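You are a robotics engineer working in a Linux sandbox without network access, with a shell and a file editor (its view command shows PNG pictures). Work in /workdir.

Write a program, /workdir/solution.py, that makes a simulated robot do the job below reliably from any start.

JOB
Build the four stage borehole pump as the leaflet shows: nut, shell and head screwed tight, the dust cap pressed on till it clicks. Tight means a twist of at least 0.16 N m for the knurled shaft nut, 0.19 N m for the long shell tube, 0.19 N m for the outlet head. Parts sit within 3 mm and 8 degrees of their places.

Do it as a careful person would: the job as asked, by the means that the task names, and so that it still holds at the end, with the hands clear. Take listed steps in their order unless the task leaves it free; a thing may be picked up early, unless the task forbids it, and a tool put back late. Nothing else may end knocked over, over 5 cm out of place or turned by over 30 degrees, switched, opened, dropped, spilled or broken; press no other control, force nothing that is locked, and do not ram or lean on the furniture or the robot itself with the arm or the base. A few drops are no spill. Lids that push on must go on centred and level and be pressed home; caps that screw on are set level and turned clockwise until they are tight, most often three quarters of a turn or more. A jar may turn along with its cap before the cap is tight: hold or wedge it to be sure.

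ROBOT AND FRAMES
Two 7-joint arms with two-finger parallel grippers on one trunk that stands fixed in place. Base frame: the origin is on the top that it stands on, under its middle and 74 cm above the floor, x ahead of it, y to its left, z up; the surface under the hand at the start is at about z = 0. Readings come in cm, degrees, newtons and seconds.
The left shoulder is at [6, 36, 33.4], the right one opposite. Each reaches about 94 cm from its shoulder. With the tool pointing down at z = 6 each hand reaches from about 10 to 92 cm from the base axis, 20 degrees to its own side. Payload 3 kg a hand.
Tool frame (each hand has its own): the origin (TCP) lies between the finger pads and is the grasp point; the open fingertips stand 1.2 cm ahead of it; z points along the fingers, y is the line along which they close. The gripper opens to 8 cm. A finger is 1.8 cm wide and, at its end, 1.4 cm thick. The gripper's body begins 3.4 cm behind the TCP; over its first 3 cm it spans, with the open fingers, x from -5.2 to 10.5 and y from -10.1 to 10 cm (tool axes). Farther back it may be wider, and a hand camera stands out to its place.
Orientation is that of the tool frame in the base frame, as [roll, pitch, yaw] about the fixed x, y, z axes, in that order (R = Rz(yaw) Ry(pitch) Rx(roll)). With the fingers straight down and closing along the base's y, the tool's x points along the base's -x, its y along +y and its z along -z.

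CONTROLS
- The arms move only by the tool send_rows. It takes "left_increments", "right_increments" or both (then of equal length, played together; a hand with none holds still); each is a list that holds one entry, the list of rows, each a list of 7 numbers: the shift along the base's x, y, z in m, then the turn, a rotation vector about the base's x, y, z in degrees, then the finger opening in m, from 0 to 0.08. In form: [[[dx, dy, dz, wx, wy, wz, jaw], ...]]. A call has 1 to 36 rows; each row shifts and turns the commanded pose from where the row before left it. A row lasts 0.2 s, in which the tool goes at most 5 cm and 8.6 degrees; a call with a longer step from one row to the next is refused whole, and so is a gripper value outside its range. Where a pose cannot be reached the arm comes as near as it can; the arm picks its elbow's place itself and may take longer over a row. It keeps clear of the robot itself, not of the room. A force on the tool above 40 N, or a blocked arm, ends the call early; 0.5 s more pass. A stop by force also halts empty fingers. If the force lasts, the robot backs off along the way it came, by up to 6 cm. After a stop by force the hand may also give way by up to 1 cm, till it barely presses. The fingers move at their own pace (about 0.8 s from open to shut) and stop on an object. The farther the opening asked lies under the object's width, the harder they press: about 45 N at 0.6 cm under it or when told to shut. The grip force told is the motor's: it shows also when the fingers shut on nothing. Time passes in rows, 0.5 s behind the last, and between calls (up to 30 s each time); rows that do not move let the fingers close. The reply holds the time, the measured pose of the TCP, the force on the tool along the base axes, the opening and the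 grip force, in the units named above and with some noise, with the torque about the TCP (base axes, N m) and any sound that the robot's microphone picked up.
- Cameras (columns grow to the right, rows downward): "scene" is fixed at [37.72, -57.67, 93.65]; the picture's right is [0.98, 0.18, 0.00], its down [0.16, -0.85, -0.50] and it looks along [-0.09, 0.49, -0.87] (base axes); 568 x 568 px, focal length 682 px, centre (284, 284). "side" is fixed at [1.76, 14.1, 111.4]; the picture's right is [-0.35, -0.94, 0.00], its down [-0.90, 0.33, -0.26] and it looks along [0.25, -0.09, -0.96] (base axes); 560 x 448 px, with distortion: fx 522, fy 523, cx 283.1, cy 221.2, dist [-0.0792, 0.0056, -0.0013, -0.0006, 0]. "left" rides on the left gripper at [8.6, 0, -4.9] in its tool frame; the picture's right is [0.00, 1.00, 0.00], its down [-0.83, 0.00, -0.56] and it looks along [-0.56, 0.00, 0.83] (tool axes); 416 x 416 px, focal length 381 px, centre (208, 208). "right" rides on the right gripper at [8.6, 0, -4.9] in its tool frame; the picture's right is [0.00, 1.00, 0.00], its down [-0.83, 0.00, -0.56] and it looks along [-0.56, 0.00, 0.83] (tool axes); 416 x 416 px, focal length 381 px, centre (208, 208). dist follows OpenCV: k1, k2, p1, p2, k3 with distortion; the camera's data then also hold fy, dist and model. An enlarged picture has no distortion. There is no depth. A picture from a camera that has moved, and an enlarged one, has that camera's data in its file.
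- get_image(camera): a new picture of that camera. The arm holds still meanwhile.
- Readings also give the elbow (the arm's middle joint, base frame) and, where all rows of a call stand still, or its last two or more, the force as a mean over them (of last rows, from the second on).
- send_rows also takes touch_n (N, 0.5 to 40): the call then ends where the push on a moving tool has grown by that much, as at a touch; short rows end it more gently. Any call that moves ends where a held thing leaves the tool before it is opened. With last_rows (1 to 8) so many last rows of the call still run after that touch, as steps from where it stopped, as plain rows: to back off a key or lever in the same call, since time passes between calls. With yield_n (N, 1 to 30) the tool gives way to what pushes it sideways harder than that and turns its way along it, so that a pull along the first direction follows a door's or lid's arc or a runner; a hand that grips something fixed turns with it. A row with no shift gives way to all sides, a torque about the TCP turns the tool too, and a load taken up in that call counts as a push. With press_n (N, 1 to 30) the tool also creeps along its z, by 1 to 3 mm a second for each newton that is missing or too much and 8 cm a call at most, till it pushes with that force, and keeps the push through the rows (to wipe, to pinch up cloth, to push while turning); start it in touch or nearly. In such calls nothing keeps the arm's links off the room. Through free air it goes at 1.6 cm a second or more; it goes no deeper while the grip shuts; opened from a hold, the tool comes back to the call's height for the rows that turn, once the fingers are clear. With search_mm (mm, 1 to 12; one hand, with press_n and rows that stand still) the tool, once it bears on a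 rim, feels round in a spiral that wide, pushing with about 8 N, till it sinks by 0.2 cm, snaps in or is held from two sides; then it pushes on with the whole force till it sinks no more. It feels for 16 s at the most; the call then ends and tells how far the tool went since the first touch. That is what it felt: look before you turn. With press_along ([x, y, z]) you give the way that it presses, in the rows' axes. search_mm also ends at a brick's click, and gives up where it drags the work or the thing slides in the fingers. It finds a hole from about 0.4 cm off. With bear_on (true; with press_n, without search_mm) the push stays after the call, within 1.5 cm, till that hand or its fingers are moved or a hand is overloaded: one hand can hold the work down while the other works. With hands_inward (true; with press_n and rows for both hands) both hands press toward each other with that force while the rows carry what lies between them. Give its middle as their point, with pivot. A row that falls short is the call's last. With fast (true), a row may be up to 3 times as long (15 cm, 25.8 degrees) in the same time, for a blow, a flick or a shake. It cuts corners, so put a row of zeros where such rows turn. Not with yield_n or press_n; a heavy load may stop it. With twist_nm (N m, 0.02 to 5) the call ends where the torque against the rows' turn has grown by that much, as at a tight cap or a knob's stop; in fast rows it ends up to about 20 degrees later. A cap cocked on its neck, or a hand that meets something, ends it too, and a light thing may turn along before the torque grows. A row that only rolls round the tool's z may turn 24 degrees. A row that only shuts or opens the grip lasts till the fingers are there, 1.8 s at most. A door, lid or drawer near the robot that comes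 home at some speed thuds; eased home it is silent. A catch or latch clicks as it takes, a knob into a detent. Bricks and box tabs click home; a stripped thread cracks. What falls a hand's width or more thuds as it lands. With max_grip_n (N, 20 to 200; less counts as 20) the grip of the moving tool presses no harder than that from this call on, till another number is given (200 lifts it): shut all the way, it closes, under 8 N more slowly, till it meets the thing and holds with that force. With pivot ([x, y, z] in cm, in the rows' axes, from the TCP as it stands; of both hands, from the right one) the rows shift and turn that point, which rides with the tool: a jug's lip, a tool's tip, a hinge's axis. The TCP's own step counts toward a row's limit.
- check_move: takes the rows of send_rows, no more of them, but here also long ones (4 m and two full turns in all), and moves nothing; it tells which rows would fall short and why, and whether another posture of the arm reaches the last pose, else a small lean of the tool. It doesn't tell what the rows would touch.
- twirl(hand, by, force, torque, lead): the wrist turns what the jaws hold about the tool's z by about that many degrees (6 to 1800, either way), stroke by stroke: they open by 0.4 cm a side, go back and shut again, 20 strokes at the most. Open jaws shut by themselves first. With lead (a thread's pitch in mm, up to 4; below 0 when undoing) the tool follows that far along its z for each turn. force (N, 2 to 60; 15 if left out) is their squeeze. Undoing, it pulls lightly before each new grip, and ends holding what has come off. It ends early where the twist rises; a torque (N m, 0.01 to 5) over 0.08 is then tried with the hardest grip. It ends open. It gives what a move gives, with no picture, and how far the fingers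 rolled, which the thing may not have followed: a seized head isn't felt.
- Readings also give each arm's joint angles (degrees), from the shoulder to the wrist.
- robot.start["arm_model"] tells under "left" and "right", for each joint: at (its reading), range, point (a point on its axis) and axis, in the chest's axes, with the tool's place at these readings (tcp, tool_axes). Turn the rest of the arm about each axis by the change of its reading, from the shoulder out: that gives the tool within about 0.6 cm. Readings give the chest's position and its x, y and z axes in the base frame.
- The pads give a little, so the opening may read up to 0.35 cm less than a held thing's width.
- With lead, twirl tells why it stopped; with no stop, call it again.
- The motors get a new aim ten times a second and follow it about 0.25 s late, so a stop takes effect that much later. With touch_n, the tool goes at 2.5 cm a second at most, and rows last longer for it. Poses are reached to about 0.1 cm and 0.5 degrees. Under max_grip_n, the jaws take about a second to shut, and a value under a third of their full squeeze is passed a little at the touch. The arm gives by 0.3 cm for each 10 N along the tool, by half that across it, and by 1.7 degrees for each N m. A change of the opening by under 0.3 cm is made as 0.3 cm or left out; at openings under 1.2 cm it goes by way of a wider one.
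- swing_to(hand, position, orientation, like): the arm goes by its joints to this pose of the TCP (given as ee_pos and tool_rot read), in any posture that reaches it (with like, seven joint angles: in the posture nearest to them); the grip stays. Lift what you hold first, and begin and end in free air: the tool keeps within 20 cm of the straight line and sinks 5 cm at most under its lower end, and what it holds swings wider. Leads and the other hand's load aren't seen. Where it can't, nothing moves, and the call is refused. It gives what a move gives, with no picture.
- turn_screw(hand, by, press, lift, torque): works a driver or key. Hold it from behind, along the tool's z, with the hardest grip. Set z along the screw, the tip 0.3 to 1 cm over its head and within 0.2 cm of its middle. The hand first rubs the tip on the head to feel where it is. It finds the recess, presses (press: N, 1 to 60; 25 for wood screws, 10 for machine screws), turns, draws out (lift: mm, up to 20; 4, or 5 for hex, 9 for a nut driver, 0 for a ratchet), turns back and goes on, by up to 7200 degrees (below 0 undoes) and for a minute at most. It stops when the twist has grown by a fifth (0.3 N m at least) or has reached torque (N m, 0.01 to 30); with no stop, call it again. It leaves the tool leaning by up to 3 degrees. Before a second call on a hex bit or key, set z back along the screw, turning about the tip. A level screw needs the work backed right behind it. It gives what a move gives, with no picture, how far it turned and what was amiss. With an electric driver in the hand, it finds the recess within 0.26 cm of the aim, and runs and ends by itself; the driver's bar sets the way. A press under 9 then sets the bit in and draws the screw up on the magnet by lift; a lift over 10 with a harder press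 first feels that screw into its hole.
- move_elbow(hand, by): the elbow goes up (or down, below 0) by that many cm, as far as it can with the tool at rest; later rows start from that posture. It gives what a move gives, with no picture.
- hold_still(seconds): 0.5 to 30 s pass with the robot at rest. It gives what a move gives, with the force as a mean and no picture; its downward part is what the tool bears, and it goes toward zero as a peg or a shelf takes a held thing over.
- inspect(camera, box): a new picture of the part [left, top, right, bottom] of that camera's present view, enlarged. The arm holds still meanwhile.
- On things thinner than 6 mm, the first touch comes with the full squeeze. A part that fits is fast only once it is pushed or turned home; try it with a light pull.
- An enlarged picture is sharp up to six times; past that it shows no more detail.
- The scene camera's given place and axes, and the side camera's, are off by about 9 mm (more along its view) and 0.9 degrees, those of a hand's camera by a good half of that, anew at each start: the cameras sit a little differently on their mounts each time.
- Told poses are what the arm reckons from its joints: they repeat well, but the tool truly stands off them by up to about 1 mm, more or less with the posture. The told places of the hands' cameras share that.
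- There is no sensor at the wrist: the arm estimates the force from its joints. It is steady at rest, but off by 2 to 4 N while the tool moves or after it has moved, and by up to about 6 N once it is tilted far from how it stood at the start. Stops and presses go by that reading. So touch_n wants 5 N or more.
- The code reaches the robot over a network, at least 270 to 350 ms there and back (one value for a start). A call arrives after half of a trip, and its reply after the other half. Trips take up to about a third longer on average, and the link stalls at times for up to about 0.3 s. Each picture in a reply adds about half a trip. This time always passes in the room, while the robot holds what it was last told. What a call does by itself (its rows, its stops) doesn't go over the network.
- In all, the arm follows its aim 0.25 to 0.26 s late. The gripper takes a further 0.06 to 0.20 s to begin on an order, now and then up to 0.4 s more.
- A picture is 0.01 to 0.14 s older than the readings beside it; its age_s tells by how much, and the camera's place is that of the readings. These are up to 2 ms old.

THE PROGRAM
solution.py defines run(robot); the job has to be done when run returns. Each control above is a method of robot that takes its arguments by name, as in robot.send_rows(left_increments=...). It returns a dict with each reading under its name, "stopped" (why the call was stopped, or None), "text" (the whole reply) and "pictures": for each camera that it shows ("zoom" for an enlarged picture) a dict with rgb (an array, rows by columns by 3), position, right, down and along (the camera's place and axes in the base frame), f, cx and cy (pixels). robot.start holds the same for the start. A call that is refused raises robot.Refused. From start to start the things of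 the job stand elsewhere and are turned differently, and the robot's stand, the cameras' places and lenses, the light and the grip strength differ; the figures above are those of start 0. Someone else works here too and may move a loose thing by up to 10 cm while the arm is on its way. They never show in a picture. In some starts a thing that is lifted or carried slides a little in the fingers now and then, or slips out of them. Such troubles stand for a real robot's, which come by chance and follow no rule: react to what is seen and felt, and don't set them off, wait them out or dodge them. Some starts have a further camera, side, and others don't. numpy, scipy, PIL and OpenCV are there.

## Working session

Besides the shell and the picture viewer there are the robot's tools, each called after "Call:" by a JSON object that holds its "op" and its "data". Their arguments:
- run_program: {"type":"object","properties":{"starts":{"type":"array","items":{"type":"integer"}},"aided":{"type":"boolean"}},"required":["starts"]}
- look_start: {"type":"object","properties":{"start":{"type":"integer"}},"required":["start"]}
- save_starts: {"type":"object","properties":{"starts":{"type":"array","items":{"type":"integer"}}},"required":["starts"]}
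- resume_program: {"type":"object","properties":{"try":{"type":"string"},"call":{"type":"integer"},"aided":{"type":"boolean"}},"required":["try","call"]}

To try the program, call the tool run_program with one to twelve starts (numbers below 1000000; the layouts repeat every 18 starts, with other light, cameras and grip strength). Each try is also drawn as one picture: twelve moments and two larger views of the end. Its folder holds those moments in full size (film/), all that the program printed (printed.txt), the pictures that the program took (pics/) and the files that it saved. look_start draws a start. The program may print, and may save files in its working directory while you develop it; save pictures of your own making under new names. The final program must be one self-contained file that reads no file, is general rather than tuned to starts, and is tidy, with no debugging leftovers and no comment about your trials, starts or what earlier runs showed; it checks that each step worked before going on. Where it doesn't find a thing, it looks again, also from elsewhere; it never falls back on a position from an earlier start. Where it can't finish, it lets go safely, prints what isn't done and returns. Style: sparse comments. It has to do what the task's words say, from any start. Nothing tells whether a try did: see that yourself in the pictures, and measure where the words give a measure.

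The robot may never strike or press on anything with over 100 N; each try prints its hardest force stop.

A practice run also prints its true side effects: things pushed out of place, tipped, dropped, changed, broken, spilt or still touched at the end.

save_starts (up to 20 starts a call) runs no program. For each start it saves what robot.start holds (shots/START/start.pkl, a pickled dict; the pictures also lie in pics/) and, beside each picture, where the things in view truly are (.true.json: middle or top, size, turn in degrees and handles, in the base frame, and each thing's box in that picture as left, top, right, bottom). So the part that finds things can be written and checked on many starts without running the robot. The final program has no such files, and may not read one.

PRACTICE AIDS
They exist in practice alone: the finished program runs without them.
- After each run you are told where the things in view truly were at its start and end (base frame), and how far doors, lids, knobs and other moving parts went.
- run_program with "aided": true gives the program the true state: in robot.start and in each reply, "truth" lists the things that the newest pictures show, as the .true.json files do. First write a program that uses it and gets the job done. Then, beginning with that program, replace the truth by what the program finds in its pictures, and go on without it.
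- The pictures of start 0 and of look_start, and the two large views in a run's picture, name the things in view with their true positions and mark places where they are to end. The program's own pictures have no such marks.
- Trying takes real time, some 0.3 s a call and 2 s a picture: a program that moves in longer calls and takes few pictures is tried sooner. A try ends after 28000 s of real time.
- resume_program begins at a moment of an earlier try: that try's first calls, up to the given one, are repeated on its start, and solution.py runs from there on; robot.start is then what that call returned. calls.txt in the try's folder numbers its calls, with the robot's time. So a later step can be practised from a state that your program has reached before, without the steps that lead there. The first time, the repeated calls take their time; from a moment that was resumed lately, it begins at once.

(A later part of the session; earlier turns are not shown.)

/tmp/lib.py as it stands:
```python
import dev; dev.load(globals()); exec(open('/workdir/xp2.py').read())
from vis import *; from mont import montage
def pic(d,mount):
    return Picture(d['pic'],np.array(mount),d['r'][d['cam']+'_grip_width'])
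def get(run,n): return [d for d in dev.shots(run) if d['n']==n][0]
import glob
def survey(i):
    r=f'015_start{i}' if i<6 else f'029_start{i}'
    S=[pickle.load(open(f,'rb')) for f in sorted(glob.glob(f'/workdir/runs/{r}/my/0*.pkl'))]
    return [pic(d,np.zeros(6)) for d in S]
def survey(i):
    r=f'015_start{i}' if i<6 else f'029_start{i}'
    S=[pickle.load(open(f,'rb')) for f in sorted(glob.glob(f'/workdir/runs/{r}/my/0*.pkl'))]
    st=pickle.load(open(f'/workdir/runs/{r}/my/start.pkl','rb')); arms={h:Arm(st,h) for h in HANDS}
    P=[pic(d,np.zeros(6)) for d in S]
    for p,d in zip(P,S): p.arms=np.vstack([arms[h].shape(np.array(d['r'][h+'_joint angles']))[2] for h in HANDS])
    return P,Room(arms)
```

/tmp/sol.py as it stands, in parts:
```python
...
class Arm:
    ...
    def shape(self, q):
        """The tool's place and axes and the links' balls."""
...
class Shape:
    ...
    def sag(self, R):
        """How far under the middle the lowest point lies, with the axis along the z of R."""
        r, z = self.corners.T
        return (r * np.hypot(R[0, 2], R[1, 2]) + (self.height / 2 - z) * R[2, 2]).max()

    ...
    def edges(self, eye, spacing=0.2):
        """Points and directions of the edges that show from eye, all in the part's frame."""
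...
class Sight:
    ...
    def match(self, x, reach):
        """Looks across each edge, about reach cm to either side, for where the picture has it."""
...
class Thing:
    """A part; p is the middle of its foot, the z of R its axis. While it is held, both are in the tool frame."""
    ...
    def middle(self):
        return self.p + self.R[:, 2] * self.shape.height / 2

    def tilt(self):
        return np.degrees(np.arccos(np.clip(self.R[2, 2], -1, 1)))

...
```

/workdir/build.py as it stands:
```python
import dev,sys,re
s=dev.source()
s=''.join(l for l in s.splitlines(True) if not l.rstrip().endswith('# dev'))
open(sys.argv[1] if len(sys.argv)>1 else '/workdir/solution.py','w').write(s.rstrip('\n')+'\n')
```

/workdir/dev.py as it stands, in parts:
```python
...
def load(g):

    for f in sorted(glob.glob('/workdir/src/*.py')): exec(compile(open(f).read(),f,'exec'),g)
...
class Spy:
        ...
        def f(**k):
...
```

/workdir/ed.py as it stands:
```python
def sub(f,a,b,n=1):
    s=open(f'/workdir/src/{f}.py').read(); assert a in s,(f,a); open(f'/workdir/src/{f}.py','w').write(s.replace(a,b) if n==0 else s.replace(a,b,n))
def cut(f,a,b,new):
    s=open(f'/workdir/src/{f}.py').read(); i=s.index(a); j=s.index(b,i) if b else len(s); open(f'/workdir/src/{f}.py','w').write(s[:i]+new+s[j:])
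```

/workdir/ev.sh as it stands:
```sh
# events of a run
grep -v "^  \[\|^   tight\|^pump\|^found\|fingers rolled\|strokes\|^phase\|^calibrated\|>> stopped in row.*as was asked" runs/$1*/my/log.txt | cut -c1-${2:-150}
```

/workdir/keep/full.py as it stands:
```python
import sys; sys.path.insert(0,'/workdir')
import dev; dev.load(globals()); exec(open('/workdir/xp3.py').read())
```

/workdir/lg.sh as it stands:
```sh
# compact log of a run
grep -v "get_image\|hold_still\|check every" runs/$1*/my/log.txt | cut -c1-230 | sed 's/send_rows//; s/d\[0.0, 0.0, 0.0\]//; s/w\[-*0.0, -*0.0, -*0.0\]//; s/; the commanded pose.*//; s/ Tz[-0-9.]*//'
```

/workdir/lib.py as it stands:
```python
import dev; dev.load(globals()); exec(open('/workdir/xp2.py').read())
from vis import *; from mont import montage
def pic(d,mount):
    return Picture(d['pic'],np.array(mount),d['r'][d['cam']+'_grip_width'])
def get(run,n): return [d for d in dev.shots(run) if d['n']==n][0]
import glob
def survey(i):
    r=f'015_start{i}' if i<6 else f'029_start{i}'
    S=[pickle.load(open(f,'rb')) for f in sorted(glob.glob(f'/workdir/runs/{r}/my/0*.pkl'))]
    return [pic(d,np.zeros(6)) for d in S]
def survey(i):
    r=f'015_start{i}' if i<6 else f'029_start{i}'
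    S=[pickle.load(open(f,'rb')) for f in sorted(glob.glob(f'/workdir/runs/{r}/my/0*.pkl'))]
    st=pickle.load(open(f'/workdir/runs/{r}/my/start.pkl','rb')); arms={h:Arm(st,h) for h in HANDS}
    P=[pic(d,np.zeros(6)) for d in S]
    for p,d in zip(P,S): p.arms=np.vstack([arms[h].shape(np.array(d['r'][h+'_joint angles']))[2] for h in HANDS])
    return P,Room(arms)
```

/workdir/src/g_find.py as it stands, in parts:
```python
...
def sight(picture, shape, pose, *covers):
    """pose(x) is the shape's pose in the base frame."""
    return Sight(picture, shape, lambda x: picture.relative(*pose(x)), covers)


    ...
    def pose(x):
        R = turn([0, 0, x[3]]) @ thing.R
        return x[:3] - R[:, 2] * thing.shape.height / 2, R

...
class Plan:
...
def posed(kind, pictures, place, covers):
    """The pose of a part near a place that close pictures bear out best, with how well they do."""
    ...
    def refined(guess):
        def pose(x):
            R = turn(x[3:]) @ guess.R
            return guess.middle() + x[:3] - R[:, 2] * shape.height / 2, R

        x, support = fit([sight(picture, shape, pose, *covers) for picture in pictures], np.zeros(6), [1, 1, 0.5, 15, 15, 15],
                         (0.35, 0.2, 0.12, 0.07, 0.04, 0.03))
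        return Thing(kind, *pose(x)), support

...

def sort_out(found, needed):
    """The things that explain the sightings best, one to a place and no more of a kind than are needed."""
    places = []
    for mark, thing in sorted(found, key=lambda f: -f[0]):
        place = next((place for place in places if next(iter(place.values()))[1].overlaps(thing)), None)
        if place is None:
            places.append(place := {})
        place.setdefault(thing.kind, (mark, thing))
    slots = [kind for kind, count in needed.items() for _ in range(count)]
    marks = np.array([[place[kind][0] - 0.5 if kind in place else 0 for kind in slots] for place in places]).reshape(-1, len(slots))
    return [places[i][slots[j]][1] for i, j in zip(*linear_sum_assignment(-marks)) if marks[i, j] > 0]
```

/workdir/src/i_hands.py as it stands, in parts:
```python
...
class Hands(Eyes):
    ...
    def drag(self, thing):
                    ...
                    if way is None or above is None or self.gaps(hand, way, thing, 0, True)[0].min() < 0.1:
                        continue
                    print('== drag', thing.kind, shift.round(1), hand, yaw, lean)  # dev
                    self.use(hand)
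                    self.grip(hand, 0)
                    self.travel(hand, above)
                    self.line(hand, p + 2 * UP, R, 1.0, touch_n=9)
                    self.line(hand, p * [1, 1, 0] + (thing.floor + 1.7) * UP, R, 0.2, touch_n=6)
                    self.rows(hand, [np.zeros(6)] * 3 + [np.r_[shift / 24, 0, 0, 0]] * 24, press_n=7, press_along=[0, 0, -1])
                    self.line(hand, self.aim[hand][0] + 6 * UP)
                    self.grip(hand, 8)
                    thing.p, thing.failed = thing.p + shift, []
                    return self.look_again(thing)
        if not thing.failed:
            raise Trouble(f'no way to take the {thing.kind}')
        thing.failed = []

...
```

```bash
cd /workdir && cat > /tmp/e.py <<'EOF'
from ed import *
cut('g_find',"        x, support = fit([sight(picture, shape, pose, *covers) for picture in pictures], np.zeros(6)","def sort_out",
'''        sights = [sight(picture, shape, pose, *covers) for picture in pictures]
        x, support = fit(sights, np.zeros(6), [1, 1, 0.5, 15, 15, 15], (0.35, 0.2, 0.12, 0.07, 0.04, 0.03))
        thing = Thing(kind, *pose(x))
        sunken = thing.middle()[2] - shape.sag(thing.R) < -0.45
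        return (support - 0.25) * np.sqrt(sum(len(edges.support) for edges in sights)) - 10 * sunken, thing, support

    fits = [refined(guess) for guess in guesses]
    print('   poses', [(round(float(e), 1), round(float(s), 2), round(t.tilt())) for e, t, s in sorted(fits, key=lambda f: -f[0])[:7]])  # dev
    return max(fits, key=lambda result: result[0])[1:]


''')
sub('i_hands',"press_n=7, press_along=[0, 0, -1])","press_n=7, press_along=[0, 0, -1], touch_n=16)")
EOF
cat ed.py; python3 - < /tmp/e.py; grep -n "def posed" -A28 src/g_find.py | tail -16
cat > /tmp/t.py <<'EOF'
exec(open('/tmp/lib.py').read())
import re
for run in ('037_start0','037_start1'):
    L=open(f'runs/{run}/my/log.txt').read().splitlines()
    st=pickle.load(open(sorted(glob.glob(f'runs/{run}/my/state*'))[0],'rb'))
    ns=[]
    for i,l in enumerate(L):
        m=re.match(r'  \[(\d+)\] (inspect|get_image)',l)
        if m: ns.append(int(m[1]))
        m=re.match(r'studied (\w+) \[(.*?)\] tilt (\d+).* (0\.\d+) \[',l)
        if m and float(m[4])>0.4:
            D=[pickle.load(open(f'runs/{run}/my/{n:04d}.pkl','rb')) for n in ns[-2:]]
            P=[pic(d,st['mount'][d['cam']]) for d in D]
            print(l[:80],'|',L[i+1][:70] if 'TRUE' in L[i+1] else '')
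            t,s=posed(m[1],P,np.array(m[2].split(),float),[])
            print('   ->',t.middle().round(2),round(t.tilt()),round(s,2))
EOF
time python3 - < /tmp/t.py
```

```text
def sub(f,a,b,n=1):
    s=open(f'/workdir/src/{f}.py').read(); assert a in s,(f,a); open(f'/workdir/src/{f}.py','w').write(s.replace(a,b) if n==0 else s.replace(a,b,n))
def cut(f,a,b,new):
    s=open(f'/workdir/src/{f}.py').read(); i=s.index(a); j=s.index(b,i) if b else len(s); open(f'/workdir/src/{f}.py','w').write(s[:i]+new+s[j:])
207-        sights = [sight(picture, shape, pose, *covers) for picture in pictures]
208-        x, support = fit(sights, np.zeros(6), [1, 1, 0.5, 15, 15, 15], (0.35, 0.2, 0.12, 0.07, 0.04, 0.03))
209-        thing = Thing(kind, *pose(x))
210-        sunken = thing.middle()[2] - shape.sag(thing.R) < -0.45
211-        return (support - 0.25) * np.sqrt(sum(len(edges.support) for edges in sights)) - 10 * sunken, thing, support
212-
213-    fits = [refined(guess) for guess in guesses]
214-    print('   poses', [(round(float(e), 1), round(float(s), 2), round(t.tilt())) for e, t, s in sorted(fits, key=lambda f: -f[0])[:7]])  # dev
215-    return max(fits, key=lambda result: result[0])[1:]
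216-
217-
218-def sort_out(found, needed):
219-    """The things that explain the sightings best, one to a place and no more of a kind than are needed."""
220-    places = []
221-    for mark, thing in sorted(found, key=lambda f: -f[0]):
222-        place = next((place for place in places if next(iter(place.values()))[1].overlaps(thing)), None)
studied bearing [41.2  10.94  1.19] tilt 14 to 90 low 0.04 0.7 [True, True] |     TRUE top bearing [41.3, 11.0, 1.2] 98.0 14 [-0.2, 2.5]
   poses [(9.4, 0.7, 14), (9.4, 0.7, 14), (9.3, 0.69, 14), (9.2, 0.69, 14), (9.2, 0.69, 14), (9.2, 0.68, 14), (9.2, 0.68, 14)]
   -> [41.2  10.94  1.19] 14 0.7
studied bearing [41.99 19.99  0.72] tilt 1 to -100 low 0.0 0.66 [True, True] |     TRUE top bearing [42.0, 20.0, 0.7] 127.0 0 [0.0, 1.4]
   poses [(8.3, 0.66, 1), (8.3, 0.66, 1), (8.3, 0.66, 1), (8.3, 0.66, 1), (8.3, 0.66, 1), (8.3, 0.66, 1), (8.3, 0.66, 1)]
   -> [41.99 19.99  0.72] 1 0.66
studied head [34.24 21.18  2.6 ] tilt 98 to 161 low -0.02 0.48 [True, True] | 
   poses [(5.5, 0.48, 98), (5.4, 0.48, 97), (-2.7, 0.14, 13), (-2.7, 0.14, 19), (-3.2, 0.11, 164), (-3.2, 0.11, 103), (-12.4, 0.14, 158)]
   -> [34.24 21.18  2.6 ] 98 0.48
studied head [ 46.7  -28.54   2.17] tilt 0 to 167 low 0.05 0.62 [True, True] | 
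   poses [(9.4, 0.62, 0), (9.4, 0.62, 0), (9.3, 0.62, 0), (9.2, 0.61, 0), (-2.6, 0.14, 92), (-10.8, 0.21, 165), (-10.8, 0.21, 165)]
   -> [ 46.7  -28.54   2.17] 0 0.62
studied nut [40.39 16.19  0.64] tilt 0 to -50 low 0.03 0.73 [True, True] |     TRUE knurled shaft nut [40.4, 16.2, 0.6] 55.0 0 [0.0, 1.2]
   poses [(7.1, 0.72, 0), (7.1, 0.72, 0), (7.1, 0.72, 0), (7.1, 0.72, 0), (7.1, 0.72, 0), (7.1, 0.72, 0), (7.1, 0.72, 0)]
   -> [40.39 16.19  0.64] 0 0.72
studied sleeve [34.82 -5.03  1.72] tilt 7 to 146 low -0.01 0.55 [True, True] |     TRUE strainer sleeve [34.8, -5.0, 1.7] -36.0 173 [0.0, 3.5]
   poses [(6.9, 0.55, 7), (6.9, 0.55, 7), (6.8, 0.55, 7), (6.8, 0.55, 7), (6.7, 0.55, 7), (6.7, 0.55, 7), (0.9, 0.29, 7)]
   -> [34.82 -5.03  1.71] 7 0.55
studied sleeve [32.46 -7.27  1.41] tilt 0 to -134 low 0.01 0.47 [True, True] |     TRUE strainer sleeve [32.5, -7.2, 1.4] -47.0 180 [0.0, 2.8]
   poses [(5.2, 0.48, 0), (5.2, 0.48, 0), (-2.1, 0.16, 13), (-2.1, 0.16, 13), (-2.6, 0.13, 90), (-2.8, 0.13, 13), (-3.1, 0.12, 13)]
   -> [32.46 -7.26  1.4 ] 0 0.48
studied diffuser [45.63  5.24  0.96] tilt 13 to 1 low 0.03 0.75 [True, True] |     TRUE diffuser plate [45.7, 5.3, 0.9] 84.0 13 [-0.2, 2.0]
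   poses [(13.7, 0.75, 13), (13.7, 0.75, 13), (13.6, 0.75, 13), (13.6, 0.75, 13), (13.6, 0.75, 13), (13.6, 0.75, 13), (13.6, 0.75, 13)]
   -> [45.63  5.24  0.96] 13 0.75
studied diffuser [48.98  9.25  0.55] tilt 0 to 6 low 0.03 0.7 [True, True] |     TRUE diffuser plate [49.0, 9.3, 0.5] 81.0 0 [0.0, 1.0]
   poses [(11.6, 0.7, 0), (11.6, 0.7, 0), (11.6, 0.7, 0), (11.6, 0.7, 0), (11.6, 0.7, 0), (11.6, 0.7, 0), (5.4, 0.46, 6)]
   -> [48.98  9.25  0.55] 0 0.7
studied diffuser [ 21.55 -40.55   0.67] tilt 1 to 59 low 0.15 0.56 [True, True] |     TRUE diffuser plate [21.6, -40.6, 0.5] -3.0 0 [0.0, 1.0]
   poses [(8.2, 0.56, 1), (6.9, 0.51, 3), (6.9, 0.51, 3), (6.8, 0.5, 3), (6.8, 0.5, 3), (2.8, 0.35, 12), (2.8, 0.35, 12)]
   -> [ 21.55 -40.55   0.67] 1 0.56
studied bowl [37.73  2.73  0.89] tilt 0 to -172 low 0.08 0.67 [True, True] |     TRUE stage bowl [37.9, 2.7, 0.8] -139.0 0 [0.0, 1.6]
   poses [(11.2, 0.67, 0), (11.2, 0.67, 0), (11.1, 0.66, 0), (11.1, 0.66, 0), (1.0, 0.29, 175), (1.0, 0.29, 175), (0.3, 0.26, 173)]
   -> [37.73  2.73  0.89] 0 0.67
studied impeller [33.88 -7.6   0.53] tilt 180 to 165 low -0.37 0.86 [True, True] |     TRUE stage impeller [34.0, -7.7, 1.7] 91.0 0 [0.8, 2.6]
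   poses [(9.3, 0.69, 1), (9.2, 0.69, 1), (9.2, 0.69, 1), (9.2, 0.68, 1), (8.9, 0.86, 180), (8.9, 0.85, 180), (8.9, 0.85, 180)]
   -> [33.88 -7.6   1.75] 1 0.69
studied impeller [28.98 28.53  1.06] tilt 179 to 75 low 0.15 0.86 [True, True] |     TRUE stage impeller [29.0, 28.5, 0.9] -18.0 180 [0.0, 1.8]
   poses [(8.3, 0.85, 179), (8.2, 0.85, 179), (8.2, 0.85, 179), (8.1, 0.85, 179), (8.1, 0.85, 179), (7.3, 0.79, 168), (7.2, 0.82, 167)]
   -> [28.99 28.53  1.06] 179 0.85
studied impeller [ 37.29 -31.78   1.23] tilt 128 to 161 low -0.05 0.69 [True, Tr |     TRUE stage impeller [37.4, -31.9, 1.2] -109.0 128 [-0.7, 3.1]
   poses [(7.5, 0.69, 128), (7.5, 0.69, 128), (-0.6, 0.21, 161), (-0.6, 0.21, 160), (-1.3, 0.18, 73), (-1.7, 0.15, 108), (-1.7, 0.13, 162)]
   -> [ 37.29 -31.78   1.24] 128 0.69
studied impeller [29.8  35.02 -0.31] tilt 179 to -122 low -1.22 0.76 [True, True |     TRUE stage impeller [29.8, 35.1, 0.9] 170.0 0 [0.0, 1.8]
   poses [(7.4, 0.63, 0), (7.3, 0.62, 0), (7.3, 0.62, 0), (0.4, 0.28, 174), (-0.1, 0.25, 99), (-0.3, 0.23, 91), (-0.3, 0.23, 91)]
   -> [29.8  35.03  0.9 ] 0 0.63
studied impeller [29.82 35.02 -0.3 ] tilt 177 to -58 low -1.24 0.78 [True, True] |     TRUE stage impeller [29.8, 35.1, 0.9] 170.0 0 [0.0, 1.8]
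   poses [(7.3, 0.62, 0), (7.3, 0.62, 0), (7.3, 0.61, 0), (7.3, 0.61, 0), (-0.7, 0.21, 87), (-2.4, 0.12, 82), (-3.1, 0.78, 176)]
   -> [29.79 35.06  0.88] 0 0.62
studied impeller [ 24.21 -26.85  -0.19] tilt 176 to 107 low -1.14 0.92 [True, Tr |     TRUE stage impeller [24.3, -27.0, 0.9] -55.0 0 [0.0, 1.8]
   poses [(9.3, 0.72, 0), (9.3, 0.72, 0), (9.2, 0.72, 0), (9.2, 0.72, 0), (-0.9, 0.88, 171), (-1.2, 0.88, 171), (-1.2, 0.88, 171)]
   -> [ 24.22 -26.89   0.99] 0 0.72
studied impeller [ 18.92 -35.81  -0.22] tilt 179 to 87 low -1.13 0.8 [True, True |     TRUE stage impeller [19.0, -35.9, 0.9] -164.0 0 [0.0, 1.8]
   poses [(8.6, 0.67, 0), (8.6, 0.67, 0), (8.6, 0.67, 0), (8.6, 0.67, 0), (8.6, 0.67, 0), (0.3, 0.27, 174), (0.3, 0.27, 174)]
   -> [ 18.92 -35.81   1.  ] 0 0.67
studied valve [48.83 12.48  1.04] tilt 101 to 168 low 0.06 0.51 [True, True] |     TRUE check valve [49.0, 12.4, 1.0] 33.0 101 [-0.8, 2.8]
   poses [(4.5, 0.51, 101), (4.5, 0.51, 101), (4.5, 0.51, 101), (-1.4, 0.17, 17), (-1.7, 0.14, 32), (-1.7, 0.14, 32), (-1.9, 0.13, 15)]
   -> [48.83 12.49  1.04] 101 0.51
studied valve [ 38.27 -32.11   2.17] tilt 0 to 96 low 0.07 0.68 [True, True] |     TRUE check valve [38.4, -32.2, 2.1] 149.0 0 [0.0, 4.2]
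   poses [(6.8, 0.68, 0), (6.8, 0.68, 0), (2.2, 0.39, 20), (2.1, 0.38, 17), (2.1, 0.38, 17), (1.8, 0.37, 19), (1.8, 0.37, 19)]
   -> [ 38.27 -32.11   2.17] 0 0.68
studied cap [ 30.56 -12.9    0.6 ] tilt 0 to -8 low -0.44 0.77 [True, True] | 
   poses [(8.4, 0.68, 180), (8.4, 0.68, 180), (8.0, 0.77, 0), (8.0, 0.77, 0), (7.9, 0.77, 0), (7.9, 0.77, 0), (1.6, 0.33, 158)]
   -> [ 30.56 -12.91   1.08] 180 0.68
real	0m58.433s
user	0m58.155s
sys	0m0.284s
```

```bash
cd /workdir && cat > /tmp/e.py <<'EOF'
from ed import *
cut('g_find',"        sunken = thing.middle()[2]","\n    fits = [refined",
'''        low = thing.middle()[2] - shape.sag(thing.R)
        evidence = (support - 0.25) * np.sqrt(sum(len(edges.support) for edges in sights))
        return evidence - max(-8 * low, 3 * min(low, 0.3)), thing, support
''')
EOF
python3 - < /tmp/e.py; python3 build.py /tmp/sol.py; cp keep/full.py solution.py
```

```text
(no output)
```

Call:
{"op": "run_program", "data": {"starts": [36,43,44,45,47,50], "aided": true}}

```text
start 36: the program ran to its end; ended at 1999 s after 837 calls; force stops 0; side effects: none; picture: runs/038_start36/film.png
truly, at the start (base frame, cm): strainer sleeve middle [25.7, 20.9, 1.4], turned -80.0 degrees; stage bowl middle [11.4, -8.1, 0.8], turned 74.0 degrees; stage impeller middle [47.3, -5.7, 0.9], turned 15.0 degrees; diffuser plate middle [19.4, 36.0, 0.5], turned 58.0 degrees; stage bowl middle [27.6, 3.3, 0.8], turned -58.0 degrees; stage impeller middle [37.9, -36.4, 0.9], turned -25.0 degrees; diffuser plate middle [36.2, 25.2, 0.5], turned 114.0 degrees; stage bowl middle [35.1, 14.2, 0.8], turned 64.0 degrees; stage impeller middle [27.2, -25.3, 0.9], turned 167.0 degrees; stage bowl middle [11.3, 6.8, 0.8], turned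 -146.0 degrees; stage impeller middle [35.0, -4.5, 0.9], turned -165.0 degrees; diffuser plate middle [41.3, -17.5, 0.5], turned -23.0 degrees; top bearing middle [14.0, 19.0, 0.7], turned 58.0 degrees; check valve middle [32.7, -17.5, 2.1], turned -96.0 degrees; knurled shaft nut middle [40.8, -8.4, 0.6], turned -108.0 degrees; long shell tube middle [34.2, 36.4, 2.7], turned -160.0 degrees
truly, at the end (base frame, cm): strainer sleeve middle [38.5, 4.0, 4.4], turned -66.0 degrees; stage bowl middle [38.5, 4.0, 11.9], turned 44.0 degrees; stage impeller middle [38.5, 4.0, 8.2], turned 30.0 degrees; diffuser plate middle [38.5, 4.0, 15.2], turned -11.0 degrees; stage bowl middle [38.5, 4.0, 9.8], turned -107.0 degrees; stage impeller middle [38.5, 4.0, 14.7], turned 31.0 degrees; diffuser plate middle [38.5, 4.0, 10.8], turned 94.0 degrees; stage bowl middle [38.5, 4.0, 7.6], turned 65.0 degrees; stage impeller middle [38.5, 4.0, 12.6], turned -150.0 degrees; stage bowl middle [38.5, 4.0, 14.1], turned -155.0 degrees; stage impeller middle [38.5, 4.0, 10.4], turned -149.0 degrees; diffuser plate middle [38.5, 4.0, 8.7], turned -14.0 degrees; top bearing middle [38.5, 4.0, 16.2], turned 118.0 degrees; check valve middle [38.5, 4.0, 21.4], turned -57.0 degrees; knurled shaft nut middle [38.5, 4.0, 17.7], turned -118.0 degrees; long shell tube middle [38.5, 4.0, 12.6], turned -95.0 degrees
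amiss: barred
amiss: barred
amiss: wrong end
      >> heard: snap
The pump is built.
## end 836 real=1555 cpu=163

start 43: the program ran to its end; ended at 96 s after 47 calls; force stops 0; side effects: none; picture: runs/038_start43/film.png
truly, at the start (base frame, cm): strainer sleeve middle [20.0, 26.9, 1.4], turned 31.0 degrees; stage bowl middle [28.4, 7.5, 0.8], turned -152.0 degrees; stage impeller middle [36.0, 3.9, 0.9], turned 130.0 degrees; diffuser plate middle [22.1, 18.3, 0.5], turned 79.0 degrees; stage bowl middle [29.8, 32.0, 0.8], turned 11.0 degrees; stage impeller middle [35.2, -3.4, 0.9], turned -7.0 degrees; diffuser plate middle [25.1, 52.0, 0.5], turned -3.0 degrees; stage bowl middle [28.2, 41.2, 0.8], turned -126.0 degrees; stage impeller middle [22.0, -1.0, 0.9], turned 50.0 degrees; diffuser plate middle [26.2, -19.9, 0.5], turned 88.0 degrees; stage bowl middle [33.4, 24.1, 0.8], turned 16.0 degrees; stage impeller middle [28.6, -4.5, 0.9], turned 161.0 degrees; diffuser plate middle [45.8, -17.0, 0.5], turned -161.0 degrees; top bearing middle [13.3, 13.0, 0.7], turned -130.0 degrees; check valve middle [12.1, 2.1, 2.1], turned 36.0 degrees; knurled shaft nut middle [49.9, 38.6, 0.6], turned 140.0 degrees
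truly, at the end (base frame, cm): strainer sleeve middle [20.0, 26.9, 1.4], turned 31.0 degrees; stage bowl middle [28.4, 7.5, 0.8], turned -152.0 degrees; stage impeller middle [36.0, 3.9, 0.9], turned 130.0 degrees; diffuser plate middle [22.1, 18.3, 0.5], turned 79.0 degrees; stage bowl middle [29.8, 32.0, 0.8], turned 11.0 degrees; stage impeller middle [35.2, -3.4, 0.9], turned -7.0 degrees; diffuser plate middle [25.1, 52.0, 0.5], turned -3.0 degrees; stage bowl middle [28.2, 41.2, 0.8], turned -126.0 degrees; stage impeller middle [22.0, -1.0, 0.9], turned 50.0 degrees; diffuser plate middle [26.2, -19.9, 0.5], turned 88.0 degrees; stage bowl middle [33.4, 24.1, 0.8], turned 16.0 degrees; stage impeller middle [28.6, -4.5, 0.9], turned 161.0 degrees; diffuser plate middle [45.8, -17.0, 0.5], turned -161.0 degrees; top bearing middle [13.3, 13.0, 0.7], turned -130.0 degrees; check valve middle [12.1, 2.1, 2.1], turned 36.0 degrees; knurled shaft nut middle [49.9, 38.6, 0.6], turned 140.0 degrees
Stopped: the right hand cannot get to [38. 12. 34.].
Not fitted: sleeve, bowl, impeller, diffuser, bowl, impeller, diffuser, bowl, impeller, diffuser, bowl, impeller, diffuser, bearing, nut, tube, head, valve, cap.
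## end 47 real=64 cpu=13

start 44: the program ran to its end; ended at 1738 s after 877 calls; force stops 0; side effects: none; picture: runs/038_start44/film.png
truly, at the start (base frame, cm): strainer sleeve middle [25.5, 6.7, 1.4], turned 22.0 degrees; stage bowl middle [29.7, 15.6, 0.8], turned 132.0 degrees; stage impeller middle [18.1, 1.9, 0.9], turned -166.0 degrees; diffuser plate middle [9.2, 8.8, 0.5], turned 44.0 degrees; stage bowl middle [26.7, 26.4, 0.8], turned -106.0 degrees; stage impeller middle [44.8, -28.6, 0.9], turned -132.0 degrees; diffuser plate middle [49.2, 7.3, 0.5], turned 176.0 degrees; stage bowl middle [41.8, 35.4, 0.8], turned -172.0 degrees; stage impeller middle [40.8, -5.5, 0.9], turned -151.0 degrees; diffuser plate middle [33.6, -24.5, 0.5], turned 74.0 degrees; stage bowl middle [38.8, 16.7, 0.8], turned -166.0 degrees; stage impeller middle [25.0, -1.3, 0.9], turned -152.0 degrees; diffuser plate middle [21.0, -14.3, 0.5], turned -173.0 degrees; top bearing middle [22.2, -28.9, 0.7], turned 47.0 degrees; check valve middle [48.9, -9.1, 2.1], turned 10.0 degrees; knurled shaft nut middle [43.9, 26.2, 0.6], turned 25.0 degrees
truly, at the end (base frame, cm): strainer sleeve middle [38.5, 4.0, 4.4], turned 1.0 degrees; stage bowl middle [38.5, 4.0, 7.6], turned 134.0 degrees; stage impeller middle [38.5, 4.0, 10.4], turned 151.0 degrees; diffuser plate middle [38.5, 3.9, 13.0], turned 44.0 degrees; stage bowl middle [38.5, 3.9, 14.1], turned -136.0 degrees; stage impeller middle [38.5, 4.0, 12.6], turned 89.0 degrees; diffuser plate middle [49.2, 7.3, 0.5], turned 176.0 degrees; stage bowl middle [38.5, 3.9, 9.8], turned 9.0 degrees; stage impeller middle [38.5, 4.0, 14.8], turned 151.0 degrees; diffuser plate middle [38.5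, 3.9, 8.7], turned 135.0 degrees; stage bowl middle [38.5, 3.9, 11.9], turned 164.0 degrees; stage impeller middle [38.5, 4.0, 8.2], turned -150.0 degrees; diffuser plate middle [38.5, 3.9, 10.8], turned 147.0 degrees; top bearing middle [22.2, -28.9, 0.7], turned 47.0 degrees; check valve middle [48.9, -9.1, 2.1], turned 10.0 degrees; knurled shaft nut middle [43.9, 26.2, 0.6], turned 25.0 degrees
amiss: blocked
amiss: blocked
amiss: blocked
amiss: blocked
amiss: blocked
amiss: blocked
amiss: blocked
amiss: blocked
amiss: blocked
amiss: blocked
amiss: blocked
Stopped: could not take a diffuser.
Not fitted: diffuser, bearing, nut, tube, head, valve, cap.
## end 877 real=1233 cpu=324

start 45: the program ran to its end; ended at 1216 s after 606 calls; force stops 0; side effects: none; picture: runs/038_start45/film.png
truly, at the start (base frame, cm): strainer sleeve middle [8.7, 17.5, 1.4], turned -60.0 degrees; stage bowl middle [17.5, 8.7, 0.8], turned 126.0 degrees; stage impeller middle [30.0, -10.5, 0.9], turned 28.0 degrees; diffuser plate middle [26.5, 47.4, 0.5], turned 165.0 degrees; stage bowl middle [29.2, 32.9, 0.8], turned -11.0 degrees; stage impeller middle [50.9, -26.7, 0.9], turned -158.0 degrees; diffuser plate middle [37.2, 25.4, 0.5], turned -149.0 degrees; stage bowl middle [19.1, 28.3, 0.8], turned -95.0 degrees; stage impeller middle [21.7, -20.8, 0.9], turned -143.0 degrees; diffuser plate middle [47.3, 8.3, 0.5], turned -166.0 degrees; stage bowl middle [40.0, 38.5, 0.8], turned -2.0 degrees; stage impeller middle [27.2, -1.3, 0.9], turned 170.0 degrees; diffuser plate middle [32.5, -21.0, 0.5], turned -75.0 degrees; top bearing middle [39.2, -6.8, 0.7], turned 70.0 degrees; check valve middle [49.9, -5.6, 2.1], turned -156.0 degrees; knurled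 shaft nut middle [40.2, 14.2, 0.6], turned -30.0 degrees
truly, at the end (base frame, cm): strainer sleeve middle [38.5, 4.0, 4.4], turned 1.0 degrees; stage bowl middle [38.6, 4.0, 11.9], turned 136.0 degrees; stage impeller middle [38.5, 4.0, 12.6], turned 30.0 degrees; diffuser plate middle [38.5, 4.0, 10.8], turned 125.0 degrees; stage bowl middle [38.5, 4.0, 9.8], turned -41.0 degrees; stage impeller middle [38.5, 4.0, 8.2], turned -90.0 degrees; diffuser plate middle [38.5, 4.1, 13.0], turned -165.0 degrees; stage bowl middle [38.6, 4.1, 14.1], turned 5.0 degrees; stage impeller middle [38.5, 4.0, 14.8], turned -91.0 degrees; diffuser plate middle [47.3, 8.3, 0.5], turned -166.0 degrees; stage bowl middle [38.5, 4.0, 7.6], turned 168.0 degrees; stage impeller middle [38.5, 4.0, 10.4], turned -88.0 degrees; diffuser plate middle [38.5, 4.0, 8.7], turned -45.0 degrees; top bearing middle [34.0, -32.0, 0.7], turned -77.0 degrees; check valve middle [46.7, -35.1, 1.0], turned 57.0 degrees; knurled shaft nut middle [38.0, -20.0, 0.6], turned -160.0 degrees
amiss: not seated
amiss: lost
amiss: slipped out
Stopped: no way to take the diffuser.
Not fitted: diffuser, bearing, nut, tube, head, valve, cap.
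## end 599 real=988 cpu=186

start 47: the program ran to its end; ended at 2227 s after 957 calls; force stops 0; side effects: none; picture: runs/038_start47/film.png
truly, at the start (base frame, cm): strainer sleeve middle [12.1, 0.9, 1.4], turned -6.0 degrees; stage bowl middle [8.0, 16.7, 0.8], turned -70.0 degrees; stage impeller middle [19.4, -25.8, 0.9], turned 95.0 degrees; diffuser plate middle [44.2, 27.1, 0.5], turned -165.0 degrees; stage bowl middle [21.6, 10.3, 0.8], turned -24.0 degrees; stage impeller middle [23.0, -11.6, 0.9], turned 46.0 degrees; diffuser plate middle [36.1, 33.8, 0.5], turned 50.0 degrees; stage bowl middle [18.1, 21.7, 0.8], turned 94.0 degrees; stage impeller middle [29.0, -19.3, 0.9], turned 37.0 degrees; diffuser plate middle [9.4, -16.2, 0.5], turned 173.0 degrees; stage bowl middle [34.6, 12.7, 0.8], turned 43.0 degrees; stage impeller middle [49.1, 13.6, 0.9], turned 167.0 degrees; diffuser plate middle [32.8, -42.4, 0.5], turned 13.0 degrees; top bearing middle [48.2, 3.5, 0.7], turned -63.0 degrees; check valve middle [55.3, -33.9, 2.1], turned -29.0 degrees; knurled shaft nut middle [25.0, -0.4, 0.6], turned 93.0 degrees
truly, at the end (base frame, cm): strainer sleeve middle [38.5, -6.0, 4.4], turned -6.0 degrees; stage bowl middle [38.5, -6.0, 11.9], turned -17.0 degrees; diffuser plate middle [38.5, -6.0, 8.7], turned 145.0 degrees; stage bowl middle [38.5, -6.0, 14.1], turned -54.0 degrees; stage impeller middle [38.5, -6.0, 8.2], turned 92.0 degrees; diffuser plate middle [38.5, -6.0, 13.0], turned -27.0 degrees; stage bowl middle [38.5, -6.0, 7.6], turned 86.0 degrees; stage impeller middle [38.5, -6.0, 12.6], turned 94.0 degrees; diffuser plate middle [38.5, -6.0, 15.2], turned -124.0 degrees; stage bowl middle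 [38.5, -6.0, 9.8], turned -4.0 degrees; stage impeller middle [38.5, -6.0, 10.4], turned 152.0 degrees; diffuser plate middle [38.5, -6.0, 10.8], turned 66.0 degrees; top bearing middle [38.5, -6.0, 16.2], turned -65.0 degrees; check valve middle [38.5, -6.0, 21.4], turned 22.0 degrees; knurled shaft nut middle [38.5, -6.0, 17.7], turned 109.0 degrees; long shell tube middle [38.5, -6.0, 12.6], turned 39.0 degrees
amiss: blocked
amiss: wrong end
      >> heard: snap
The pump is built.
## end 957 real=1785 cpu=180

start 50: the program ran to its end; ended at 1634 s after 710 calls; force stops 0; side effects: none; picture: runs/038_start50/film.png
truly, at the start (base frame, cm): strainer sleeve middle [16.6, -10.9, 1.4], turned -38.0 degrees; stage bowl middle [12.7, 2.7, 0.8], turned 89.0 degrees; stage impeller middle [22.9, -2.0, 0.9], turned 6.0 degrees; diffuser plate middle [48.0, 9.4, 0.5], turned -123.0 degrees; stage bowl middle [57.3, 23.6, 0.8], turned -3.0 degrees; stage impeller middle [29.5, 8.4, 0.9], turned -158.0 degrees; diffuser plate middle [19.2, 12.6, 0.5], turned -123.0 degrees; stage bowl middle [39.3, 31.3, 0.8], turned 128.0 degrees; stage impeller middle [8.1, -21.3, 0.9], turned 71.0 degrees; diffuser plate middle [34.4, -50.0, 0.5], turned -74.0 degrees; stage bowl middle [38.2, 8.1, 0.8], turned -65.0 degrees; stage impeller middle [6.2, -12.3, 0.9], turned 41.0 degrees; diffuser plate middle [39.8, -37.4, 0.5], turned 142.0 degrees; top bearing middle [24.6, -23.8, 0.7], turned 17.0 degrees; check valve middle [32.0, -25.6, 2.1], turned -31.0 degrees; knurled shaft nut middle [21.4, 20.6, 0.6], turned -65.0 degrees
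truly, at the end (base frame, cm): strainer sleeve middle [38.5, -6.0, 4.4], turned -36.0 degrees; stage bowl middle [38.4, -6.0, 11.9], turned 79.0 degrees; stage impeller middle [38.5, -6.0, 8.2], turned 30.0 degrees; diffuser plate middle [38.4, -6.0, 15.2], turned -141.0 degrees; stage bowl middle [38.5, -6.0, 9.8], turned -127.0 degrees; stage impeller middle [38.5, -6.0, 10.4], turned -151.0 degrees; diffuser plate middle [38.5, -6.0, 8.7], turned -123.0 degrees; stage bowl middle [38.5, -6.0, 7.6], turned 42.0 degrees; stage impeller middle [38.5, -6.0, 14.7], turned -27.0 degrees; stage bowl middle [38.4, -6.0, 14.1], turned -55.0 degrees; stage impeller middle [38.5, -6.0, 12.6], turned 90.0 degrees; diffuser plate middle [38.5, -6.0, 13.0], turned 172.0 degrees; top bearing middle [38.5, -6.0, 16.2], turned 47.0 degrees; check valve middle [38.5, -6.1, 21.4], turned -91.0 degrees; knurled shaft nut middle [38.5, -6.0, 17.7], turned -150.0 degrees; long shell tube middle [38.5, -6.0, 12.6], turned 60.0 degrees
amiss: blocked
amiss: unseen
      >> heard: snap
The pump is built.
## end 710 real=1238 cpu=168
```

```bash
cd /workdir; ls runs | tail -7; sh ev.sh 038_start44 170 | sed 's/np.float[0-9]*//g' | tail -50; sh lg.sh 038_start44 | grep -B6 -A1 "amiss: blocked" | head -50
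```

```text
037_start1
038_start36
038_start43
038_start44
038_start45
038_start47
038_start50
   poses [(-5.1, 0.06, 92), (-5.5, 0.05, 173), (-5.5, 0.05, 161), (-5.6, 0.03, 168), (-6.0, 0.03, 91), (-6.0, 0.03, 91), (-6.1, 0.05, 16)]
studied diffuser [48.04 12.73  2.41] tilt 92 to 161 low -0.06 0.06 [False, False]
    TRUE diffuser plate [49.2, 7.3, 0.5] 176.0 0 [0.0, 1.0]
strays diffuser [((1.31), [49.2, 7.2, 0.5], 0), ((0.69), [49.2, 7.2, 0.5], 180)]
   poses [(15.2, 0.83, 0), (15.1, 0.82, 0), (9.8, 0.62, 2), (3.6, 0.46, 7), (3.6, 0.46, 7), (3.1, 0.46, 8), (3.1, 0.46, 8)]
studied diffuser [49.19  7.29  0.56] tilt 0 to -133 low 0.06 0.83 [True, True]
    TRUE diffuser plate [49.2, 7.3, 0.5] 176.0 0 [0.0, 1.0]
== diffuser [49.2  7.3  0. ] 0 0.47 left 340 0 [ 33.  19.   0. 134.  -0.  27.  14.]
located diffuser [49.16  7.3   0.56] [-0.03  0.01  0.06] 0.73
      >> the left forearm leant on something, up to 40 N
      >> stopped in row 4 (left hand): the arm was blocked (forearm on something outside); the commanded pose is now the measured one
amiss: blocked
== drag diffuser [-1.4  7.9  0. ] left 330 0
      >> the left forearm leant on something, up to 41 N
      >> stopped in row 11 (left hand): the arm was blocked (forearm on something outside); the commanded pose is now the measured one
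      >> the left forearm leant on something, up to 43 N
      >> stopped in row 3 (left hand): the arm was blocked (forearm on something outside); the commanded pose is now the measured one
      >> the left forearm leant on something, up to 5 N
   poses [(-5.3, 0.05, 91), (-5.4, 0.05, 160), (-5.4, 0.05, 174), (-6.2, 0.05, 16), (-6.2, 0.05, 13), (-6.7, 0.03, 91), (-6.7, 0.03, 91)]
studied diffuser [48.07 12.8   2.37] tilt 91 to 161 low -0.1 0.05 [False, False]
    TRUE diffuser plate [49.2, 7.3, 0.5] 176.0 0 [0.0, 1.0]
strays diffuser [((1.3), [49.2, 7.2, 0.5], 0), ((0.67), [49.1, 7.3, 0.5], 180)]
   poses [(14.7, 0.81, 0), (14.7, 0.81, 0), (14.5, 0.8, 0), (14.2, 0.79, 0), (14.2, 0.79, 0), (3.3, 0.47, 8), (3.0, 0.46, 8)]
studied diffuser [49.16  7.31  0.57] tilt 0 to -69 low 0.07 0.81 [True, True]
    TRUE diffuser plate [49.2, 7.3, 0.5] 176.0 0 [0.0, 1.0]
== diffuser [49.2  7.3  0. ] 0 0.47 left 340 0 [ 33.  19.   0. 134.  -0.  27.  14.]
located diffuser [49.17  7.28  0.57] [ 0.01 -0.03  0.06] 0.72
      >> the left forearm leant on something, up to 26 N
      >> stopped in row 3 (left hand): the arm was blocked; the commanded pose is now the measured one
amiss: blocked
== drag diffuser [-1.4  7.9  0. ] left 330 0
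      >> the left forearm leant on something, up to 42 N
      >> stopped in row 10 (left hand): the arm was blocked (forearm on something outside); the commanded pose is now the measured one
      >> the left forearm leant on something, up to 44 N
      >> stopped in row 4 (left hand): the arm was blocked (forearm on something outside); the commanded pose is now the measured one
   poses [(-5.4, 0.04, 167), (-5.6, 0.05, 161), (-5.6, 0.06, 92), (-6.1, 0.05, 15), (-6.3, 0.05, 90), (-6.3, 0.04, 10), (-6.5, 0.04, 88)]
studied diffuser [50.34 12.26  1.27] tilt 167 to -24 low 0.24 0.04 [False, False]
    TRUE diffuser plate [49.2, 7.3, 0.5] 176.0 0 [0.0, 1.0]
strays diffuser [((1.29), [49.2, 7.2, 0.5], 0), ((0.68), [49.1, 7.4, 0.5], 0)]
   poses [(15.3, 0.83, 0), (15.3, 0.83, 0), (15.2, 0.83, 0), (15.2, 0.83, 0), (15.2, 0.83, 0), (6.1, 0.52, 4), (2.9, 0.46, 8)]
studied diffuser [49.16  7.28  0.54] tilt 0 to -155 low 0.04 0.83 [True, True]
    TRUE diffuser plate [49.2, 7.3, 0.5] 176.0 0 [0.0, 1.0]
== diffuser [49.2  7.3  0. ] 0 0.47 left 340 0 [ 33.  19.   0. 134.  -0.  27.  14.]
located diffuser [49.15  7.3   0.57] [-0.01  0.02  0.06] 0.71
      >> the left forearm leant on something, up to 39 N
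      >> stopped in row 3 (left hand): the arm was blocked (forearm on something outside); the commanded pose is now the measured one
amiss: blocked
Stopped: could not take a diffuser.
Not fitted: diffuser, bearing, nut, tube, head, valve, cap.
## end 877 real=1233 cpu=324
  [367] inspect left diffuser
located diffuser [49.15  7.27  0.57] [ 0.05 -0.1   0.06] 0.72
  [369] 704.7  l n7 d[0.05, -0.09, -6.45]  j6.7 {'touch_n': 9} -> [49.2, 7.28, 2.98] [-179.9, -0.1, 159.8] F[0.4, -0.6, 1.5] w6.7 0.0
  [370] 706.2  l n4 d[0.0, 0.0, -1.5]  j6.7 {'touch_n': 9} -> [49.21, 7.29, 2.32] [-179.9, -0.1, 159.8] F[-1.2, -1.3, 1.2] w6.7 0.1
      >> the left forearm leant on something, up to 13 N
      >> stopped in row 4 (left hand): the arm was blocked (forearm on something outside)
amiss: blocked
  [371] 707.6  l n3 d[-0.11, 0.08, 7.08]  j6.7  -> [49.02, 7.45, 9.47] [-179.9, 0.0, 159.8] F[0.0, -1.6, 1.0] w6.7 0.1
--
  [520] inspect left diffuser
located diffuser [49.16  7.31  0.57] [0.   0.03 0.06] 0.72
  [522] 984.6  l n7 d[-0.01, 0.0, -6.48]  j6.7 {'touch_n': 9} -> [49.16, 7.29, 2.94] [179.9, -0.2, 160.1] F[-0.3, -0.3, -0.3] w6.77 0.2
  [523] 986.1  l n4 d[-0.0, 0.0, -1.5]  j6.7 {'touch_n': 9} -> [49.16, 7.27, 2.31] [179.9, -0.3, 160.1] F[-0.5, -0.6, 1.1] w6.77 0.0
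      >> the left forearm leant on something, up to 23 N
      >> stopped in row 4 (left hand): the arm was blocked (forearm on something outside)
amiss: blocked
  [524] 987.5  l n3 d[-0.0, 0.01, 7.1]  j6.7  -> [49.12, 7.29, 9.36] [179.9, -0.3, 160.1] F[0.4, -0.7, 1.1] w6.77 0.1
--
  [552] inspect left diffuser
located diffuser [49.16  7.29  0.56] [0.   0.01 0.06] 0.72
  [554] 1051.5  l n7 d[-0.02, 0.0, -6.5]  j6.7 {'touch_n': 9} -> [49.17, 7.28, 2.88] [-179.9, 0.0, 159.8] F[-0.7, -1.3, 0.4] w6.7 0.0
  [555] 1053.0  l n4 d[0.0, -0.0, -1.5]  j6.7 {'touch_n': 9} -> [49.2, 7.27, 2.34] [-179.9, 0.0, 159.8] F[-1.6, 0.5, 1.7] w6.7 0.0
      >> the left forearm leant on something, up to 13 N
      >> stopped in row 3 (left hand): the arm was blocked (forearm on something outside)
amiss: blocked
  [556] 1054.4  l n3 d[-0.04, 0.01, 7.06]  j6.7  -> [49.1, 7.31, 9.42] [-179.9, 0.1, 159.8] F[-0.3, 0.3, 0.2] w6.7 0.2
--
  [584] inspect left diffuser
located diffuser [49.16  7.29  0.56] [ 0.01 -0.01  0.05] 0.72
  [586] 1120.5  l n7 d[-0.0, 0.01, -6.49]  j6.7 {'touch_n': 9} -> [49.12, 7.29, 2.85] [179.9, -0.3, 160.1] F[-0.7, 0.0, 1.3] w6.69 0.1
  [587] 1122.0  l n4 d[0.0, -0.0, -1.5]  j6.7 {'touch_n': 9} -> [49.15, 7.29, 2.32] [179.9, -0.2, 160.1] F[0.1, -0.5, 1.4] w6.69 0.0
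      >> the left forearm leant on something, up to 14 N
      >> stopped in row 4 (left hand): the arm was blocked (forearm on something outside)
amiss: blocked
  [588] 1123.5  l n3 d[0.0, 0.0, 7.09]  j6.7  -> [49.12, 7.31, 9.42] [179.9, -0.2, 160.1] F[-0.6, 0.0, 1.3] w6.69 0.1
--
  [616] inspect left diffuser
located diffuser [49.14  7.3   0.56] [-0.03  0.    0.06] 0.72
  [618] 1187.1  l n7 d[-0.04, -0.0, -6.47]  j6.7 {'touch_n': 9} -> [49.14, 7.31, 3.0] [-180.0, 0.1, 160.0] F[-0.7, -0.8, 1.9] w6.75 0.0
  [619] 1188.7  l n4 d[-0.0, 0.0, -1.5]  j6.7 {'touch_n': 9} -> [49.19, 7.21, 2.38] [-180.0, 0.4, 159.8] F[0.2, -0.1, 2.0] w6.75 0.0
      >> the left forearm leant on something, up to 34 N
      >> stopped in row 4 (left hand): the arm was blocked (forearm on something outside)
amiss: blocked
  [620] 1190.2  l n3 d[-0.02, 0.09, 7.02]  j6.7  -> [49.2, 7.29, 9.38] [-180.0, 0.4, 159.9] F[1.3, -0.3, 0.2] w6.75 0.0
--
  [648] inspect left diffuser
located diffuser [49.17  7.28  0.57] [ 0.   -0.02  0.06] 0.72
  [650] 1256.4  l n7 d[-0.02, -0.02, -6.46]  j6.7 {'touch_n': 9} -> [49.15, 7.33, 2.93] [180.0, 0.0, 160.1] F[0.4, -0.7, 2.8] w6.7 0.0
  [651] 1257.9  l n3 d[-0.0, 0.0, -1.5]  j6.7 {'touch_n': 9} -> [49.32, 7.21, 2.41] [-179.9, 0.5, 160.0] F[-1.0, -0.2, 0.5] w6.7 0.1
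      >> the left forearm leant on something, up to 41 N
```

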